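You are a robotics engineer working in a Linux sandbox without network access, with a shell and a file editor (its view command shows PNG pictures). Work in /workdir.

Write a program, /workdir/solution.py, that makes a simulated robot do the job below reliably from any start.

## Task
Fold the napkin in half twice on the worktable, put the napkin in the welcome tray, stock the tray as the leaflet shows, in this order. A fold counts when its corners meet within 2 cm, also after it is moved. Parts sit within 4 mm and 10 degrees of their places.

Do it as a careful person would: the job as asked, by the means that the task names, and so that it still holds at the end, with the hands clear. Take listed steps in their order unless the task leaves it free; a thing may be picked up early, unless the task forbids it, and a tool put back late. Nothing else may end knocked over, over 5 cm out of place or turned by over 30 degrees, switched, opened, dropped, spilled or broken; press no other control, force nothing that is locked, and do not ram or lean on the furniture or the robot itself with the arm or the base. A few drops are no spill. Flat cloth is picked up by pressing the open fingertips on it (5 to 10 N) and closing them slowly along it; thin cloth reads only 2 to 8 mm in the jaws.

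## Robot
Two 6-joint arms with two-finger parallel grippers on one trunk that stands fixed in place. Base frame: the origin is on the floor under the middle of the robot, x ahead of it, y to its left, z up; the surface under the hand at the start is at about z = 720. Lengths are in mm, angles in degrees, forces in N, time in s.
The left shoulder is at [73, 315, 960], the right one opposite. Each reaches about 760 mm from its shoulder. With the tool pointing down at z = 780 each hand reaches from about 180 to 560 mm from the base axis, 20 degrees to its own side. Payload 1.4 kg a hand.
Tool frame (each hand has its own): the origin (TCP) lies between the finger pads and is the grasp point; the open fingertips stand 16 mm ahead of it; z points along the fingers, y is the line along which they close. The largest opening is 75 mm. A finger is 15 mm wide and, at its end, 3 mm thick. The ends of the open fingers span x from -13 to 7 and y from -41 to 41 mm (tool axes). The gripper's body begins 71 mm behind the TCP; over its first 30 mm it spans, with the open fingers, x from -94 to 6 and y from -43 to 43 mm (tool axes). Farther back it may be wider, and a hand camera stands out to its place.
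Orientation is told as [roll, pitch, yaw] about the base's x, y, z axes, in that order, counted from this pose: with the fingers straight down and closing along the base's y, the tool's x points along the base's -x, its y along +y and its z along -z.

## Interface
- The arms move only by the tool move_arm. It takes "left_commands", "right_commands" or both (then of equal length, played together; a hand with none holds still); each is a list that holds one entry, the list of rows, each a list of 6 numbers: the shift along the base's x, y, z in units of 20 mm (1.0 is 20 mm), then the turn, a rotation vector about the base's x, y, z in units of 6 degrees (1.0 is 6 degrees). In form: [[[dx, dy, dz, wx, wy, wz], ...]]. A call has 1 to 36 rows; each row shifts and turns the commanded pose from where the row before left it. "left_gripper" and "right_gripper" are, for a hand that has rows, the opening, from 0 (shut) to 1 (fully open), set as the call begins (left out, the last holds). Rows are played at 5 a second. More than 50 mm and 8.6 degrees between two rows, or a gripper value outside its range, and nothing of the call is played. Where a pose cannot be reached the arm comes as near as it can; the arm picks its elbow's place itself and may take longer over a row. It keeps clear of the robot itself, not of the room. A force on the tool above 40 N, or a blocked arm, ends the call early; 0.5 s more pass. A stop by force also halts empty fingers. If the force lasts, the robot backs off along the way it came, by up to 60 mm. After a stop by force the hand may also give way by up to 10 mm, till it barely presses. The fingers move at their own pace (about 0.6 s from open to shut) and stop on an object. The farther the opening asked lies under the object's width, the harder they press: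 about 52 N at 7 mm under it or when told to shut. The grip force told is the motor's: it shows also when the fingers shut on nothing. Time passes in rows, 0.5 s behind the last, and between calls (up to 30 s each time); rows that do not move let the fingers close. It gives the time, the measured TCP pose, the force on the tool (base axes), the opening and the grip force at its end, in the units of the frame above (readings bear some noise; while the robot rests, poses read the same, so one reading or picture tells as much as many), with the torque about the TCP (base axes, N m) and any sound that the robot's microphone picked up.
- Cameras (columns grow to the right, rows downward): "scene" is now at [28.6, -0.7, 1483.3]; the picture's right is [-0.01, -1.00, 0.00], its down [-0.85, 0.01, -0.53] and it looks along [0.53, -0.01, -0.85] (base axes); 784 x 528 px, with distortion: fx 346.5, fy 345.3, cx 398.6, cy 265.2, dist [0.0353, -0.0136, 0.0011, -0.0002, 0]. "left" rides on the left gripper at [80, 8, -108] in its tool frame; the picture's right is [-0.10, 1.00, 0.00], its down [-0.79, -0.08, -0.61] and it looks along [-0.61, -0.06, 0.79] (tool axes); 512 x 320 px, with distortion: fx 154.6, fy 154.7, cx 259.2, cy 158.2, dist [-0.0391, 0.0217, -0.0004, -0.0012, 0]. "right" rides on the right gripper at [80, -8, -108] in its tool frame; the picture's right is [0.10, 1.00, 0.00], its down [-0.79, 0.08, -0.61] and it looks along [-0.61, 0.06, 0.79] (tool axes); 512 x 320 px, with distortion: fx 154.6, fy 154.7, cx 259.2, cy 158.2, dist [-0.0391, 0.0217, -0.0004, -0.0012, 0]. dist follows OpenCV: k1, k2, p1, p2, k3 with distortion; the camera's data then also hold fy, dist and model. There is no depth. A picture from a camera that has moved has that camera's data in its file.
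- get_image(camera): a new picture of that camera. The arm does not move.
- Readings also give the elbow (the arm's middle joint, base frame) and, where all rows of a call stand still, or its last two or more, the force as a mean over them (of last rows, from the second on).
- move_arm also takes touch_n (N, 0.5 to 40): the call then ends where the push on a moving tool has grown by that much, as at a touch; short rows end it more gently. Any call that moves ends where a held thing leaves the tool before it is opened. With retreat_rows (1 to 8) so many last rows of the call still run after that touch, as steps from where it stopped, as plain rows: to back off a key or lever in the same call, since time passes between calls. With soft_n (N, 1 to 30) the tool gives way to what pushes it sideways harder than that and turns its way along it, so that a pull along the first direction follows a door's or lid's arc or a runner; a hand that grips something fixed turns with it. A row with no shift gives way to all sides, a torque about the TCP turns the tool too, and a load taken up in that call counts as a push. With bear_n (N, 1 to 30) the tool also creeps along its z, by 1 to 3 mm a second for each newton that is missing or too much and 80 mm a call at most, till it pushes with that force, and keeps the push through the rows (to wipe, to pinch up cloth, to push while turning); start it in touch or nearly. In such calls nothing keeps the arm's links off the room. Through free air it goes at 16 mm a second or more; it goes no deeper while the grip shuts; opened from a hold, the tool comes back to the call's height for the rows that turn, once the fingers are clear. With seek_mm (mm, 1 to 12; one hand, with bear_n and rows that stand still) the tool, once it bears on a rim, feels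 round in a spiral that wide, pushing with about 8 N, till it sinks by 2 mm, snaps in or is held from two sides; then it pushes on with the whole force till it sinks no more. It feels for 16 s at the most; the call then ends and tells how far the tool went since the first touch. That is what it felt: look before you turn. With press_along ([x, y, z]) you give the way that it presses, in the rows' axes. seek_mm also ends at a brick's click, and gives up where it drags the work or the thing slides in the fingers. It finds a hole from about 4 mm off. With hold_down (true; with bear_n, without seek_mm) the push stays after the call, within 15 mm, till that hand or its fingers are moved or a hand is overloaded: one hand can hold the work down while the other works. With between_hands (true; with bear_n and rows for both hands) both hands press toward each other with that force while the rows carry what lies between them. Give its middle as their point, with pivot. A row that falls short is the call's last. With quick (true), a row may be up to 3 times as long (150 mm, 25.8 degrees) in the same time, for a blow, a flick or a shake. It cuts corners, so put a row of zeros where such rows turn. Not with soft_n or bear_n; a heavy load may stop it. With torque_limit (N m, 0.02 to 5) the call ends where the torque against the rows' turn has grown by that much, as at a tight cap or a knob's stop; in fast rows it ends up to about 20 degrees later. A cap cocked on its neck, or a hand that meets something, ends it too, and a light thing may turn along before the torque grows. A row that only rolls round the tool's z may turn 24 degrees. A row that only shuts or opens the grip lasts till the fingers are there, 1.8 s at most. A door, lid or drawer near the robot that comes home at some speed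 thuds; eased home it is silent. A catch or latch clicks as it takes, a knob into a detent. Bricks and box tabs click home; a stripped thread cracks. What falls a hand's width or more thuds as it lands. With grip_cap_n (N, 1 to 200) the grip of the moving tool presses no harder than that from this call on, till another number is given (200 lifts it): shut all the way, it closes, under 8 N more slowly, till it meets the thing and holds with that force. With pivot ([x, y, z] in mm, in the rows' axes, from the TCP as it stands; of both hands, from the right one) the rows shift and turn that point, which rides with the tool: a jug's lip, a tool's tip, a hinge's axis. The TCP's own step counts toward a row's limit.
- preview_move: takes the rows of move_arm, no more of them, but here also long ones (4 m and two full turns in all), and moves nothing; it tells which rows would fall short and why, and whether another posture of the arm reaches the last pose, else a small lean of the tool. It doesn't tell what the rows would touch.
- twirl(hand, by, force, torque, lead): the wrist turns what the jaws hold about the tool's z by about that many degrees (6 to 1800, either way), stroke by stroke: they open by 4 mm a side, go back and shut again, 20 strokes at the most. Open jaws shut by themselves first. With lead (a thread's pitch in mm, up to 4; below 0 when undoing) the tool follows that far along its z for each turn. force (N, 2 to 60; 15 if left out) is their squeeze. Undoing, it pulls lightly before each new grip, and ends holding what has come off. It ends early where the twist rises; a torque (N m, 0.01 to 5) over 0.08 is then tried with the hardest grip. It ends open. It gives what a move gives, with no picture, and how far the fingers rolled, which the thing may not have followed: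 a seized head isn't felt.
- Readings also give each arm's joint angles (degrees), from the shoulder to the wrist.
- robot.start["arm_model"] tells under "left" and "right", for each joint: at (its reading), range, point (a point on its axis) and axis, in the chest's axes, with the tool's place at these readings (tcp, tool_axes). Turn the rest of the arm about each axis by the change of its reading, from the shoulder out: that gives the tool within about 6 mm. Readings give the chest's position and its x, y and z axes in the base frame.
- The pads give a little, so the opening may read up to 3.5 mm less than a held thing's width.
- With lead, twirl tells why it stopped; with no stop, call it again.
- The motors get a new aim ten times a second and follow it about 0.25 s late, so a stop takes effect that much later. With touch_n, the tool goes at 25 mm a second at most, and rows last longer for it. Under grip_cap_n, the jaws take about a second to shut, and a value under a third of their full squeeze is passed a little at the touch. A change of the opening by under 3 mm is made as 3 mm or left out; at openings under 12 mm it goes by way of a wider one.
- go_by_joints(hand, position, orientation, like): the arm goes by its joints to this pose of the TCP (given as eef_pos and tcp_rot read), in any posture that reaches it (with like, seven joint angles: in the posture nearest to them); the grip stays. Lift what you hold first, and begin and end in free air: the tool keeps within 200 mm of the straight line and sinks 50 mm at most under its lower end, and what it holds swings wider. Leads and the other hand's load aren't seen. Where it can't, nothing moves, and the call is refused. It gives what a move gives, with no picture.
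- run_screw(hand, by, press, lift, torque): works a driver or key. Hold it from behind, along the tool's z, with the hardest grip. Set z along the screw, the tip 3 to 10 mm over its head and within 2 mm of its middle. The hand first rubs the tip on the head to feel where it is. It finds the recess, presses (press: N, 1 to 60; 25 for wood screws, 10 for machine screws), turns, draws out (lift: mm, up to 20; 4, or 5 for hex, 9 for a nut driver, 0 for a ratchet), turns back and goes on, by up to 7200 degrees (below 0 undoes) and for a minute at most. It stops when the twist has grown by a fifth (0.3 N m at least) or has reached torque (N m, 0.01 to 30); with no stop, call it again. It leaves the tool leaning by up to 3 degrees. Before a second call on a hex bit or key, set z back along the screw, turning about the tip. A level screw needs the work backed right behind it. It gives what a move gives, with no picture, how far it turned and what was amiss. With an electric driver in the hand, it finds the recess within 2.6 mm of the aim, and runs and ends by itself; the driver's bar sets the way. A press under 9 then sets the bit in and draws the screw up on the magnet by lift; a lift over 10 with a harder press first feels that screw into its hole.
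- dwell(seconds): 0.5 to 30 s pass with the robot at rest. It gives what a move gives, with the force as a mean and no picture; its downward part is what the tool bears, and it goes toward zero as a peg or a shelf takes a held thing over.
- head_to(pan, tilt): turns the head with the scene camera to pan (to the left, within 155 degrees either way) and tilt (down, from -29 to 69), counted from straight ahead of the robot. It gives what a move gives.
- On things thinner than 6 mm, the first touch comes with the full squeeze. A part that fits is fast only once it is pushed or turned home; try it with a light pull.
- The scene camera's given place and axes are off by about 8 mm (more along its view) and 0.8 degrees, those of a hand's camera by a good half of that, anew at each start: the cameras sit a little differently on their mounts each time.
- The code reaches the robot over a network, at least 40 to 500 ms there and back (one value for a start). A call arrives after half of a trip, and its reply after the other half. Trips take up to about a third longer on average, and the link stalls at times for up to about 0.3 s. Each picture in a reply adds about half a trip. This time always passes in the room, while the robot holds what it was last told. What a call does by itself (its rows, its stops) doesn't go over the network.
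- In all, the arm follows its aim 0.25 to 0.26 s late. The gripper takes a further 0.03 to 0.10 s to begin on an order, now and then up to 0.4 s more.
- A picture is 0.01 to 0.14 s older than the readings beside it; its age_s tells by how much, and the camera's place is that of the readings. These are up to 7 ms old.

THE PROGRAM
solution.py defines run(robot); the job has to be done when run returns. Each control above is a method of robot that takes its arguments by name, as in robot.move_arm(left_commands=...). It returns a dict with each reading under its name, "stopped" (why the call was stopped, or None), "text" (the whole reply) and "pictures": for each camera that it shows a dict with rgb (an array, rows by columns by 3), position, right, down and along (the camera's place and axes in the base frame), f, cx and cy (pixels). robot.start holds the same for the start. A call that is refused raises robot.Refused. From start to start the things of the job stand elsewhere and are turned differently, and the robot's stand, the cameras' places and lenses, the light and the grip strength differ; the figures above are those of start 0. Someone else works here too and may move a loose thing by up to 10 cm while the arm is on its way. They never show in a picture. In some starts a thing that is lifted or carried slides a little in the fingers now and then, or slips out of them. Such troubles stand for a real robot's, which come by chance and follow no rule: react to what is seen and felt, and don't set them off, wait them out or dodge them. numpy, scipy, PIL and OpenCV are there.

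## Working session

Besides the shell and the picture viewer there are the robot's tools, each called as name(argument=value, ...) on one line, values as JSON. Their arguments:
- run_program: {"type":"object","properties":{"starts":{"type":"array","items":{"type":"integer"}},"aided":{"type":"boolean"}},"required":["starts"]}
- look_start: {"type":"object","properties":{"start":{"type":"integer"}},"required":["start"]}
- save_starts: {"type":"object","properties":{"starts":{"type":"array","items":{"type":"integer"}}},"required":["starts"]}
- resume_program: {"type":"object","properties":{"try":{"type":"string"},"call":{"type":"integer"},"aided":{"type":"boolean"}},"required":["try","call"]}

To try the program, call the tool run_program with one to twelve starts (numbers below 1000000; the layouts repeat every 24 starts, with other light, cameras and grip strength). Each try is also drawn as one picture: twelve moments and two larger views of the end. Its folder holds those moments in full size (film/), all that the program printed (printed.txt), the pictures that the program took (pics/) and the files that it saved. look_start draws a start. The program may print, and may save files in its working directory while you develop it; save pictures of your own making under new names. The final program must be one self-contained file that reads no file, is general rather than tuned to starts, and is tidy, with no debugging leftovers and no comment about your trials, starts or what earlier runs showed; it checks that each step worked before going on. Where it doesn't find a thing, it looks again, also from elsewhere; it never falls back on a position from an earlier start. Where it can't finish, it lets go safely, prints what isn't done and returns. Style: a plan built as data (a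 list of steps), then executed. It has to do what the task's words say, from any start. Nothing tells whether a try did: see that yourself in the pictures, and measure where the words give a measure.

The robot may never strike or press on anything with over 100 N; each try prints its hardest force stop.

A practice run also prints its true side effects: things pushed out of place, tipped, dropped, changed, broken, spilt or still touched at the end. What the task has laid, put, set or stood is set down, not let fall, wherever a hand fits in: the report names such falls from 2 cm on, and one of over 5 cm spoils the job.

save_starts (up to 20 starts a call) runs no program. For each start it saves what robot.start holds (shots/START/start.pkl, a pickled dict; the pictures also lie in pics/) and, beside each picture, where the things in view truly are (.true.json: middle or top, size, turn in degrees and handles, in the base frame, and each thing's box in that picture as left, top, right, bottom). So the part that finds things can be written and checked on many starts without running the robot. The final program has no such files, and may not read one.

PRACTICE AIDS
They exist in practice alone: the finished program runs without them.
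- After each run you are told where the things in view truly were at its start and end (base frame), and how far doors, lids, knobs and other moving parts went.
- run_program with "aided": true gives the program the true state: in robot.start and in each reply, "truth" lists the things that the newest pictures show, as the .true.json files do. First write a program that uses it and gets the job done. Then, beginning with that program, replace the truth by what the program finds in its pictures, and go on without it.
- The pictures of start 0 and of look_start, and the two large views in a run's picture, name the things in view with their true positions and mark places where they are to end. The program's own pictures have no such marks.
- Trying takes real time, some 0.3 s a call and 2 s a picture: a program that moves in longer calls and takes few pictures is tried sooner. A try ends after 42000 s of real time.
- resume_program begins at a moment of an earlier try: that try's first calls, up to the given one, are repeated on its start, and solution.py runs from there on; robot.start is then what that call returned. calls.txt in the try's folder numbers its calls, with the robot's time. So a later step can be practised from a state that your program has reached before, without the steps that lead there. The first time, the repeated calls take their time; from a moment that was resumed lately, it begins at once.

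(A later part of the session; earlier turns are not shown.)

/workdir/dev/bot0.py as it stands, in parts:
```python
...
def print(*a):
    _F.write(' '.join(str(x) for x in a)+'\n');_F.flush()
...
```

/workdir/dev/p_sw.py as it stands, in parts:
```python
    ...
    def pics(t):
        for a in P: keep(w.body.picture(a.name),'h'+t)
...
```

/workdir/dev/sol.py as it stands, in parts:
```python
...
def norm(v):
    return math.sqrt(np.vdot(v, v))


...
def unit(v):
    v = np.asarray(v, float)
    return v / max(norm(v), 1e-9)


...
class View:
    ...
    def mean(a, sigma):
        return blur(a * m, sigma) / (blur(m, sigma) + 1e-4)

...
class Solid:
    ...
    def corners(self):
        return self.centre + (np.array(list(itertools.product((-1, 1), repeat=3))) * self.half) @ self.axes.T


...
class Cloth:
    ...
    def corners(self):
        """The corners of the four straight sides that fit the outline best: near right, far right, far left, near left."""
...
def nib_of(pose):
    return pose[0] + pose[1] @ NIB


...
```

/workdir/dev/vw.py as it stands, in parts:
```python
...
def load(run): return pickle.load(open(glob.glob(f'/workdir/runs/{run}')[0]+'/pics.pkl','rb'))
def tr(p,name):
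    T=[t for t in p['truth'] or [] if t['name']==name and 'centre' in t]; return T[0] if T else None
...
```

View /workdir/dev/a.png

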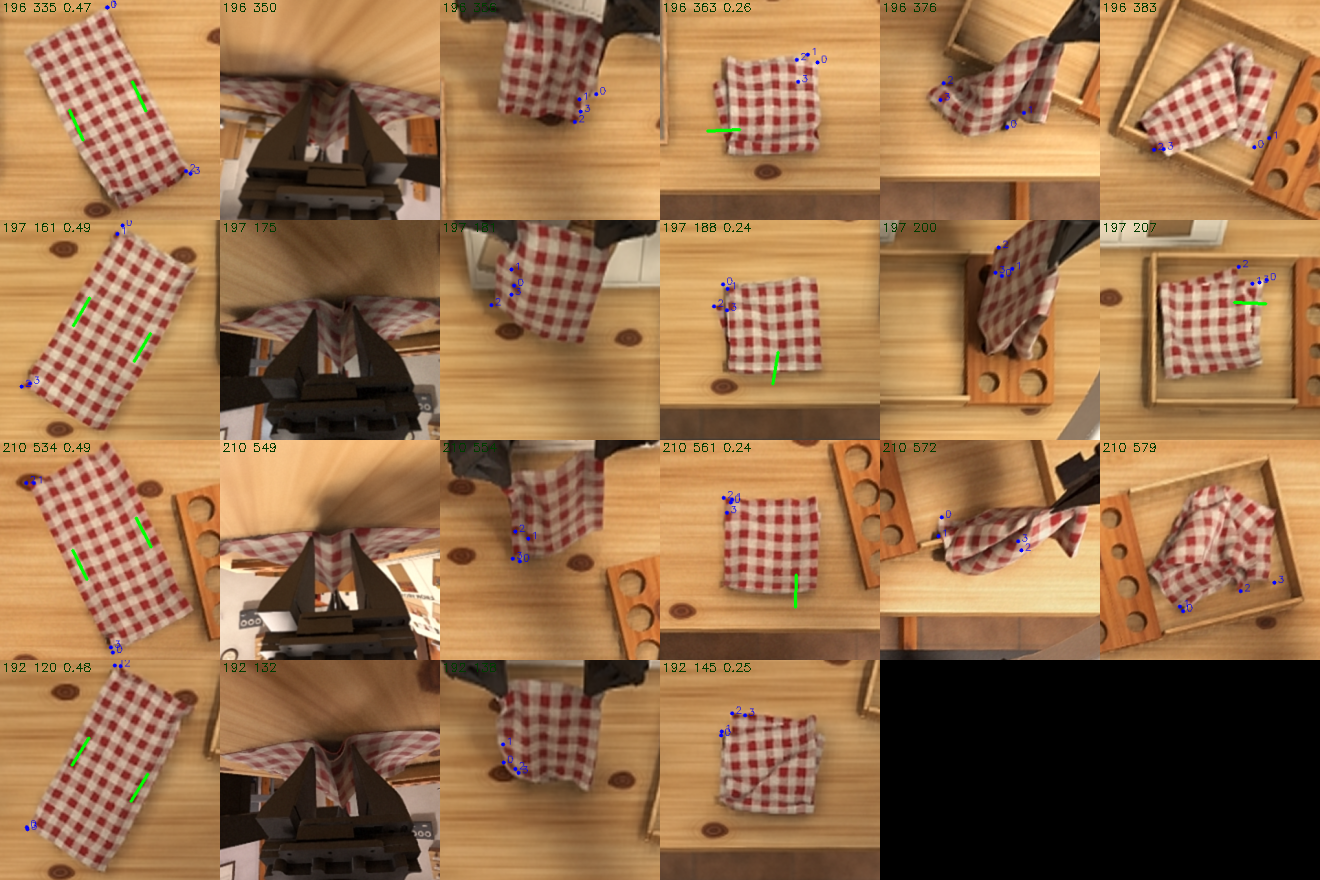

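```bash
cd /workdir/dev; cat > t36.py <<'E'
from vw import *
import os,re
np.set_printoptions(precision=0,suppress=True,linewidth=200)
for d in sorted(glob.glob(f'/workdir/runs/{sys.argv[1]}_*')):
    Q=pickle.load(open(d+'/pics.pkl','rb')); last=None; L=open(d+'/log.txt').read().split('\n')
    for i,p in enumerate(Q):
        if p.get('what')=='fold1':
            prev=[q for q in Q[:i] if q.get('what')=='spread'][-1]; hang=[q for q in Q[:i] if q['tag']=='hang'][-1]
            oc=np.array(tr(p,'napkin')['own_corners']); C=p['cloth'].corners(); k=int(norm(C[1]-C[0])<norm(C[2]-C[1])); u=unit(C[k+1]-C[k]); u*=np.sign(u[0]); n=np.cross(Z,u); mid=C.mean(0); n*=np.sign((oc.mean(0)-mid)@n)
            o0=np.array(tr(prev,'napkin')['own_corners']); g=[nib_of(x) for x in prev['poses']]; a=np.cross(unit(g[0]-g[1]),Z); a*=np.sign(a[0]); oh=np.array(tr(hang,'napkin')['own_corners']); o=f"{d[-3:]} {p['n']}"
            note=[l for l in L if 'NOTE' in l and 'snap' in l and int(l[1:].split()[0])<p['n']][-1]; cyc=[l for l in L if 'CYCLE' in l and int(l[1:].split()[0])<p['n']][-1]
            for end in (-1,1):
                I=[j for j in range(4) if (oc[j]-mid)@u*end>0]; I.sort(key=lambda j:-o0[j][0]); f,b=I; e=oc[f]-oc[b]; gp=min(g,key=lambda x:norm(x-(o0[f]+o0[b])/2))
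                o+=f" | far-near: out {e@n:3.0f} along {e@u*end:3.0f} z {oc[f][2]-720:2.0f},{oc[b][2]-720:2.0f} hangdz {oh[b][2]-oh[f][2]:3.0f} len {norm(o0[f]-gp):.0f},{norm(o0[b]-gp):.0f}"
            print(o,'snap',cyc.split("'snap': ")[1][0],re.findall(r'\((-?[0-9.]+)\)',note),'front' ,'far' if np.cross(X,-n)[2]*u[1]>0 else 'near')
E
python t36.py 040
```

```text
192 120 | far-near: out   2 along  -2 z  1, 1 hangdz  -2 len 140,140 | far-near: out   6 along  -6 z  7, 1 hangdz  -9 len 143,139 snap 1 ['-3.3', '1.2'] front far
193 166 | far-near: out -12 along   5 z  1, 1 hangdz  -4 len 144,147 | far-near: out -11 along -13 z  9, 6 hangdz   6 len 127,143 snap 1 ['0.9', '-0.5'] front near
196 335 | far-near: out   7 along   4 z  8,15 hangdz -34 len 123,143 | far-near: out  -4 along  -5 z  9, 2 hangdz -15 len 139,146 snap 1 ['2.2', '-1.5'] front far
197 161 | far-near: out   8 along  12 z 12,11 hangdz  -4 len 146,143 | far-near: out   1 along -16 z  2, 1 hangdz  -8 len 134,148 snap 0 ['-0.3', '0.6'] front far
202 393 | far-near: out  -4 along -19 z 11, 1 hangdz  -9 len 135,142 | far-near: out   5 along   7 z 27,11 hangdz  -2 len 144,122 snap 1 ['-3.6', '-6.5'] front far
206 335 | far-near: out  11 along  -1 z 15, 1 hangdz   8 len 140,143 | far-near: out  17 along -17 z  1, 3 hangdz   2 len 137,147 snap 0 ['-2.8', '5.7'] front far
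207 404 | far-near: out  -8 along  -2 z  8, 1 hangdz  -7 len 134,147 | far-near: out   2 along  13 z  1, 2 hangdz  13 len 145,140 snap 0 ['-0.5', '0.5'] front near
208 120 | far-near: out -24 along -17 z 11,10 hangdz -13 len 126,142 | far-near: out   3 along   1 z  1, 3 hangdz   9 len 149,121 snap 1 ['1.0', '-0.6'] front near
210 534 | far-near: out  -0 along   7 z  8,16 hangdz   3 len 147,136 | far-near: out -12 along  -3 z  3, 5 hangdz  -5 len 142,142 snap 0 ['-0.1', '-4.3'] front near
214 120 | far-near: out   4 along   0 z  1, 1 hangdz   1 len 150,139 | far-near: out   6 along   1 z  9, 1 hangdz  -6 len 125,140 snap 1 ['0.8', '0.4'] front far
215 213 | far-near: out  -8 along   9 z  1, 1 hangdz  -2 len 147,145 | far-near: out -10 along  -5 z  3, 4 hangdz  -6 len 144,144 snap 0 ['0.9', '0.2'] front near
215 379 | far-near: out   7 along   5 z  5, 4 hangdz  -1 len 145,143 | far-near: out  -7 along -29 z  2, 1 hangdz -14 len 135,140 snap 1 ['-0.9', '-1.9'] front far
```

```bash
cd /workdir; wc dev/src/*.py
```

```text
  216  1037  7597 dev/src/a_geometry.py
  159  1097  8110 dev/src/b_table.py
  344  2230 18081 dev/src/c_arms.py
   48   212  1794 dev/src/d_room.py
   31   149   948 dev/src/e_tray.py
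  148   998  7738 dev/src/g_cloth.py
  102   586  4946 dev/src/k_hands.py
  413  2796 22496 dev/src/m_napkin.py
 1461  9105 71710 total
```

```bash
cd /workdir/dev; cat src/a_geometry.py src/b_table.py | head -c 29000
```

```text
"""Folds the napkin twice, lays it in the welcome tray and stocks the tray as the leaflet shows.

Lengths are in mm. A pose is a pair (position, rotation matrix). The head camera, levelled on the
table's edges, gives a map of the table top. Hand pictures are matched to that map, which tells
where the soft arms truly are; all work is done in the frame of that map.
"""
import cmath
import copy
import itertools
import math
from dataclasses import dataclass, field, replace

import cv2
import numpy as np
from scipy import ndimage
from scipy.optimize import least_squares, minimize
from scipy.spatial.transform import Rotation

# ---------------------------------------------------------------- geometry

X, Y, Z = np.eye(3)
DOWN = np.diag([-1.0, 1.0, -1.0])
JOINTS = [0, 1, 3, 4, 5, 6]


class Trouble(Exception):
    """A step did not work out."""


def first(candidates, complaint):
    """The first candidate that is not None."""
    for candidate in candidates:
        if candidate is not None:
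            return candidate
    raise Trouble(complaint)


def norm(v):
    return math.sqrt(np.vdot(v, v))


def clamp(value, low=-1.0, high=1.0):
    return min(max(value, low), high)


def unit(v):
    v = np.asarray(v, float)
    return v / max(norm(v), 1e-9)


def flat(v):
    return np.array([v[0], v[1], 0.0])


def at_height(p, z):
    return np.array([p[0], p[1], z], float)


def heading(degrees):
    return np.array([np.cos(np.radians(degrees)), np.sin(np.radians(degrees)), 0.0])


def bearing(v):
    return float(np.degrees(np.arctan2(v[1], v[0])))


def wrap(degrees, period=360.0):
    return (degrees + period / 2) % period - period / 2


def turn(vector):
    return cv2.Rodrigues(np.asarray(vector, float))[0]


def turn_of(R):
    return Rotation.from_matrix(R).as_rotvec()


def angle_between(R, S):
    return float(np.degrees(np.arccos(np.clip((np.trace(R.T @ S) - 1) / 2, -1, 1))))


def tool(yaw, lean=0.0, roll=0.0):
    """Fingers down, the camera behind them as seen along `yaw`, the tips leaning ahead by `lean`."""
    return turn(math.radians(yaw) * Z) @ turn(-math.radians(lean) * Y) @ turn(math.radians(roll) * X) @ DOWN


def blend(a, b, t):
    return a[0] + t * (b[0] - a[0]), turn(t * turn_of(b[1] @ a[1].T)) @ a[1]


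def shifted(pose, by):
    return pose[0] + by, pose[1]


class Chain:
    """An arm's kinematics: a swing, three joints in an upright plane, a bend and a roll."""

    def __init__(self, model, chest):
        P = np.array(model['point'], float)[JOINTS] + chest
        A = np.array([unit(a) for a in np.array(model['axis'], float)[JOINTS]])
        p = np.array(model['tcp'], float) + chest
        R = Rotation.from_matrix(np.array(model['tool_axes']).T).as_matrix()
        for i, a in enumerate(np.radians(model['at'])[JOINTS]):
            back = turn(-a * A[i])
            P[i + 1:] = P[i] + (P[i + 1:] - P[i]) @ back.T
            A[i + 1:] = A[i + 1:] @ back.T
            p, R = P[i] + back @ (p - P[i]), back @ R
        P[1:, 1] = P[0, 1]
        P[5, 2] = P[4, 2]
        self.P, self.A, self.p, self.R = P, np.round(A), p, R
        self.links = [complex(b[2] - a[2], b[0] - a[0]) for a, b in ((P[1], P[2]), (P[2], P[3]), (P[3], P[5]))]
        self.low, self.high = np.radians(np.array(model['range'])[JOINTS]).T
        self.base = flat(P[0])

    def frames(self, q):
        """The tool's pose, and a point and the axis of each joint."""
        R, t = np.eye(3), np.zeros(3)
        P, A = np.zeros((6, 3)), np.zeros((6, 3))
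        for i in range(6):
            P[i], A[i] = R @ self.P[i] + t, R @ self.A[i]
            R = R @ turn(q[i] * self.A[i])
            t = P[i] - R @ self.P[i]
        return R @ self.p + t, R @ self.R, P, A

    def pose(self, q):
        return self.frames(q)[:2]

    def solve(self, pose, margin=2.0):
        """Joint angles for a pose, `margin` degrees inside their ranges (the elbow thrice that); None if there are none."""
        R = pose[1] @ self.R.T
        wrist = pose[0] + R @ (self.P[5] - self.p)
        swing = math.atan2(wrist[1] - self.base[1], wrist[0] - self.base[0])
        M = turn(-swing * Z) @ R
        s = self.A[4][0]
        pitch, bend, roll = math.atan2(s * M[0, 1], s * M[2, 1]), math.acos(clamp(M[1, 1])), math.atan2(s * M[1, 0], -s * M[1, 2])
        upper, fore, hand = self.links
        aim = complex(wrist[2] - self.P[1][2], math.hypot(*(wrist - self.base)[:2]) + self.base[0] - self.P[1][0])
        aim -= hand * cmath.exp(1j * pitch)
        cosine = (abs(aim) ** 2 - abs(upper) ** 2 - abs(fore) ** 2) / (2 * abs(upper * fore))
        elbow = math.acos(clamp(cosine)) - cmath.phase(fore / upper)
        shoulder = cmath.phase(aim / (upper + fore * cmath.exp(1j * elbow)))
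        q = np.array([swing * self.A[0][2], shoulder, elbow, math.remainder(pitch - shoulder - elbow, math.tau), bend, roll])
        room = math.radians(margin)
        inside = (q >= self.low + room).all() and (q <= self.high - room).all() and elbow >= self.low[2] + 3 * room
        return q if inside and abs(cosine) < 1 else None


class View:
    """A picture with its camera."""

    def __init__(self, picture):
        self.rgb = picture['rgb']
        self.p = np.array(picture['position'], float)
        axes = np.array([picture['right'], picture['down'], picture['along']], float)
        self.R = Rotation.from_matrix(axes.T).as_matrix()
        self.K = np.array([[picture['f'], 0, picture['cx']], [0, picture['fy'], picture['cy']], [0, 0, 1.0]])
        self.dist = np.array(picture['dist'], float)

    def placed(self, p, R):
        view = copy.copy(self)
        view.p, view.R = p, R
        return view

    def moved(self, shift, spin=np.zeros(3)):
        return self.placed(self.p + shift, turn(spin) @ self.R)

    def project(self, points):
        c = (np.asarray(points, float) - self.p) @ self.R
        z = np.maximum(c[..., 2], 1e-3)
        x, y = np.clip(c[..., 0] / z, -3, 3), np.clip(c[..., 1] / z, -3, 3)
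        k1, k2, p1, p2 = self.dist[:4]
        r2 = np.minimum(x * x + y * y, 4.0)
        g = 1 + k1 * r2 + k2 * r2 * r2
        u = x * g + 2 * p1 * x * y + p2 * (r2 + 2 * x * x)
        v = y * g + p1 * (r2 + 2 * y * y) + 2 * p2 * x * y
        return np.stack([u * self.K[0, 0] + self.K[0, 2], v * self.K[1, 1] + self.K[1, 2]], -1)

    def rays(self, uv):
        uv = np.asarray(uv, float)
        n = cv2.undistortPointsIter(uv.reshape(-1, 1, 2), self.K, self.dist, None, None, (3, 20, 1e-6)).reshape(-1, 2)
        return (np.c_[n, np.ones(len(n))] @ self.R.T).reshape(uv.shape[:-1] + (3,))

    def on_plane(self, uv, z):
        d = self.rays(uv)
        return self.p + d * ((z - self.p[2]) / d[..., 2:])

    def shows(self, uv, pad=2):
        h, w = self.rgb.shape[:2]
        return (uv[..., 0] > pad) & (uv[..., 0] < w - 1 - pad) & (uv[..., 1] > pad) & (uv[..., 1] < h - 1 - pad)


def sample(image, uv):
    grid = uv.astype(np.float32) if uv.ndim == 3 else uv.astype(np.float32).reshape(1, -1, 2)
    out = cv2.remap(image, grid[..., 0], grid[..., 1], cv2.INTER_LINEAR, borderMode=cv2.BORDER_REPLICATE)
    return out.reshape(uv.shape[:-1] + image.shape[2:])


def blur(image, sigma):
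    return cv2.GaussianBlur(np.asarray(image, np.float32), (0, 0), sigma)


def logs(rgb):
    return np.log(rgb.astype(np.float32) + 8)


def disc(radius):
    return cv2.getStructuringElement(cv2.MORPH_ELLIPSE, (2 * radius + 1, 2 * radius + 1))


def grow(mask, radius):
    return cv2.dilate(mask.astype(np.uint8), disc(radius)) > 0


def shrink(mask, radius):
    return cv2.erode(mask.astype(np.uint8), disc(radius)) > 0
# ---------------------------------------------------------------- the table as a map

TABLE_Z = 720.0
TABLE_SIZE = np.array([800.0, 1230.0])
TABLE_THICK = 25.0
CELL = 2.0


def find_edge(view, middle, out, half, search):
    """Pixels on the straight edge near `middle` at which wood ends towards `out`."""
    along = np.cross(out, Z)
    s, t = np.arange(-search, search + 1.0), np.linspace(-half, half, 90)
    columns = np.arange(len(t))
    uv = view.project(middle + s[:, None, None] * out + t[None, :, None] * along)
    light = blur(logs(view.rgb)[..., :2].mean(-1), 0.6)
    drop = -np.gradient(blur(sample(light, uv), 0.8), axis=0) * view.shows(uv)
    yellow = blur(sample(view.rgb[..., 1].astype(np.float32) - view.rgb[..., 2], uv), 2)
    merit = np.clip(drop, 0, 0.06) * np.clip(np.roll(yellow, 12, axis=0) / 45, 0, 1) ** 2
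    lines = np.concatenate([np.clip(np.arange(len(s))[:, None] + np.round(slope * t).astype(int), 0, len(s) - 1)
                            for slope in np.linspace(-0.06, 0.06, 49)])
    rows = np.clip(lines[merit[lines, columns].sum(1).argmax()] + np.arange(-4, 5)[:, None], 0, len(s) - 1)
    w = np.maximum(drop[rows, columns], 0) ** 3
    good = w.max(0) > 0.012 ** 3
    if good.sum() < 5:
        raise Trouble('an edge of the table is not seen')
    at = (w * s[rows]).sum(0)[good] / w.sum(0)[good]
    return view.project(middle + at[:, None] * out + t[good, None] * along)


def level_on_table(view):
    """The head's view, corrected so that the table has its true shape, and the table's middle."""
    deep, wide = TABLE_SIZE
    under = TABLE_Z - TABLE_THICK
    near = find_edge(view, np.array([280, 0, under]), -X, 480, 120)
    x = np.median(view.on_plane(near, under)[:, 0])
    right = find_edge(view, np.array([x + deep / 2, -wide / 2 - 20, TABLE_Z]), -Y, deep / 2 - 20, 220)
    y = np.median(view.on_plane(right, TABLE_Z)[:, 1])
    left = find_edge(view, np.array([x + deep / 2, y + wide, TABLE_Z]), Y, deep / 2 - 20, 50)
    far = find_edge(view, np.array([x + deep, y + 220, TABLE_Z]), X, 180, 50)
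    edges = [(near, under, 0, -deep / 2, 1.0), (right, TABLE_Z, 1, -wide / 2, 1.0),
             (left, TABLE_Z, 1, wide / 2, 1.0), (far, TABLE_Z, 0, deep / 2, 3.0)]

    def gaps(a):
        v = view.moved(a[:3], np.radians(a[3:6]))
        spin = turn(np.radians(a[8]) * Z)
        return [(((v.on_plane(uv, z) - flat(a[6:8])) @ spin)[:, k] - at) / spread for uv, z, k, at, spread in edges]

    a = np.r_[np.zeros(6), x + deep / 2, y + wide / 2, 0]
    for loss in ('soft_l1', 'cauchy'):
        a = least_squares(lambda a: np.concatenate(gaps(a) + [a[:3] / 8, a[3:6] / 0.7, a[8:] / 0.3]),
                          a, loss=loss, f_scale=1.5).x
    if min((np.abs(g) < 1.5).sum() for g in gaps(a)[:3]) < 45 or abs(a[2]) > 45 or norm(a[3:6]) > 3.5:
        raise Trouble("the table's edges do not fit together")
    return view.moved(a[:3], np.radians(a[3:6])), a[6:8]


def bare_wood(rgb, seen):
    """Where a picture from above shows wood, knots included."""
    L = logs(rgb)
    red, yellow, light = blur(L[..., 0] - L[..., 1], 0.8), blur(L[..., 1] - L[..., 2], 0.8), L[..., 1]
    warm = seen & (yellow > 0.2) & (red > -0.05) & (light > 4.0)
    if warm.sum() < 50:
        return warm
    red0, yellow0 = np.median(red[warm]), np.median(yellow[warm])
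    wood = seen & (np.abs(red - red0) < 0.16) & (np.abs(yellow - yellow0) < 0.2) & (light > 3.8)
    _, labels, stats, _ = cv2.connectedComponentsWithStats((~wood).astype(np.uint8))
    for i in np.flatnonzero(stats[:, 4] < 330):
        left, top, w, h = stats[i, :4]
        box = np.s_[top:top + h, left:left + w]
        spot = labels[box] == i
        r = red[box][spot]
        if i and r.mean() > red0 and r.max() < red0 + 0.6 and yellow[box][spot].min() > 0.1 and seen[box][spot].all():
            wood[box] |= spot
    return shrink(wood, 2)


def grain(light, mask, fine, coarse):
    """The wood's pattern, free of shadows and exposure."""
    m = mask.astype(np.float32)

    def mean(a, sigma):
        return blur(a * m, sigma) / (blur(m, sigma) + 1e-4)

    band = (mean(light, fine) - mean(light, coarse)) * m
    return band / np.sqrt(mean(band * band, 3 * coarse) + 0.012 ** 2)


def brightness(rgb):
    return logs(rgb)[..., 1:].mean(-1)


class TableMap:
    """The table top from straight above."""

    def __init__(self, middle):
        self.low, self.high = middle - TABLE_SIZE / 2, middle + TABLE_SIZE / 2
        x, y = np.meshgrid(*[np.arange(a, b - 1e-6, CELL) for a, b in zip(self.low, self.high)], indexing='ij')
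        self.points = np.stack([x, y, np.full(x.shape, TABLE_Z)], -1)
        self.light = np.zeros(x.shape, np.float32)
        self.known = np.zeros(x.shape, bool)

    def add(self, view, covered):
        """Takes in the bare wood of a head picture where the map has none yet."""
        uv = view.project(self.points)
        rgb = sample(view.rgb.astype(np.float32), uv)
        bare = bare_wood(rgb, view.shows(uv)) & ~covered
        bare[:3] = bare[-3:] = bare[:, :3] = bare[:, -3:] = False
        light, both = brightness(rgb), bare & self.known
        light += blur((self.light - light) * both, 12) / (blur(both, 12) + 1e-4)
        self.light = np.where(self.known, self.light, light)
        self.known |= bare

    def locate(self, view, covered, search):
        """A hand's view moved to where it fits the map, how well it fits and the spread of its pose."""
        reach = min(2.3 * (view.p[2] - TABLE_Z), 420)
        (i, j), n = ((view.p[:2] - self.low) / CELL).astype(int), int(reach / CELL)
        box = np.s_[max(i - n, 0):max(i + n, 0), max(j - n, 0):max(j + n, 0)]
        P, light = self.points[box], self.light[box]
        if min(light.shape) < 20:
            return view, 0.0, None
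        usable = self.known[box] & ~covered[box] & (np.linalg.norm(P[..., :2] - view.p[:2], axis=-1) < reach)
        rgb = view.rgb.astype(np.float32)
        coloured = shrink(np.ptp(cv2.blur(rgb, (3, 3)), axis=-1) > 22, 2).astype(np.float32)

        def from_above(v, image, k=1):
            uv = v.project(P[::k, ::k])
            return sample(image, uv), v.shows(uv) & ((P[::k, ::k] - v.p) @ v.R[:, 2] > 20) & (sample(coloured, uv) > 0.9)

        if search:
            pad, soft, tries = 8, blur(brightness(rgb), 0.8), []
            target = np.pad(grain(cv2.blur(light, (2, 2))[::2, ::2], usable[::2, ::2], 0.8, 4), pad)
            back = -134 * view.R[:, 2]
            for spin in np.radians(list(itertools.product(np.arange(-6, 7, 2), repeat=3))):
                v = view.moved(turn(spin) @ back - back, spin)
                pattern = np.clip(grain(*from_above(v, soft, 2), 0.8, 4), -2, 2)
                _, top, _, at = cv2.minMaxLoc(cv2.matchTemplate(target, pattern, cv2.TM_CCORR))
                tries.append((top, v.moved((flat(at[::-1]) - flat([pad, pad])) * 2 * CELL)))
            view = max(tries, key=lambda t: t[0])[1]
        for fine, coarse, rounds in ((2.5, 10, 5), (1.2, 5, 8)):
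            image, seen = from_above(view, rgb)
            wood = bare_wood(image, seen) & usable
            use = shrink(wood, 1)
            if use.sum() < 400:
                return view, 0.0, None
            a = grain(light, wood, fine, coarse)
            for _ in range(rounds):
                b = grain(brightness(from_above(view, rgb)[0]), wood, fine, coarse)
                gx, gy = (g[use] for g in np.gradient((a + b) / 2, CELL))
                d = (P - view.p)[use]
                n = np.c_[gx, gy, -(gx * d[:, 0] + gy * d[:, 1]) / d[:, 2]]
                J, e = np.c_[n, np.cross(d, n)], (b - a)[use]
                w = 1 / (1 + (blur((b - a) ** 2, 4)[use] / 0.4) ** 2) / (1 + e * e)
                H = (J * w[:, None]).T @ J + np.diag([0.3, 0.3, 0.3, 3e3, 3e3, 3e3])
                step = np.linalg.solve(H, J.T @ (w * e))
                view = view.moved(step[:3], step[3:])
                if norm(step[:3]) < 0.1:
                    break
        fit = (a * b)[use].mean() / np.sqrt((a * a)[use].mean() * (b * b)[use].mean())
        return view, float(fit), 20 * np.linalg.inv(H)
```

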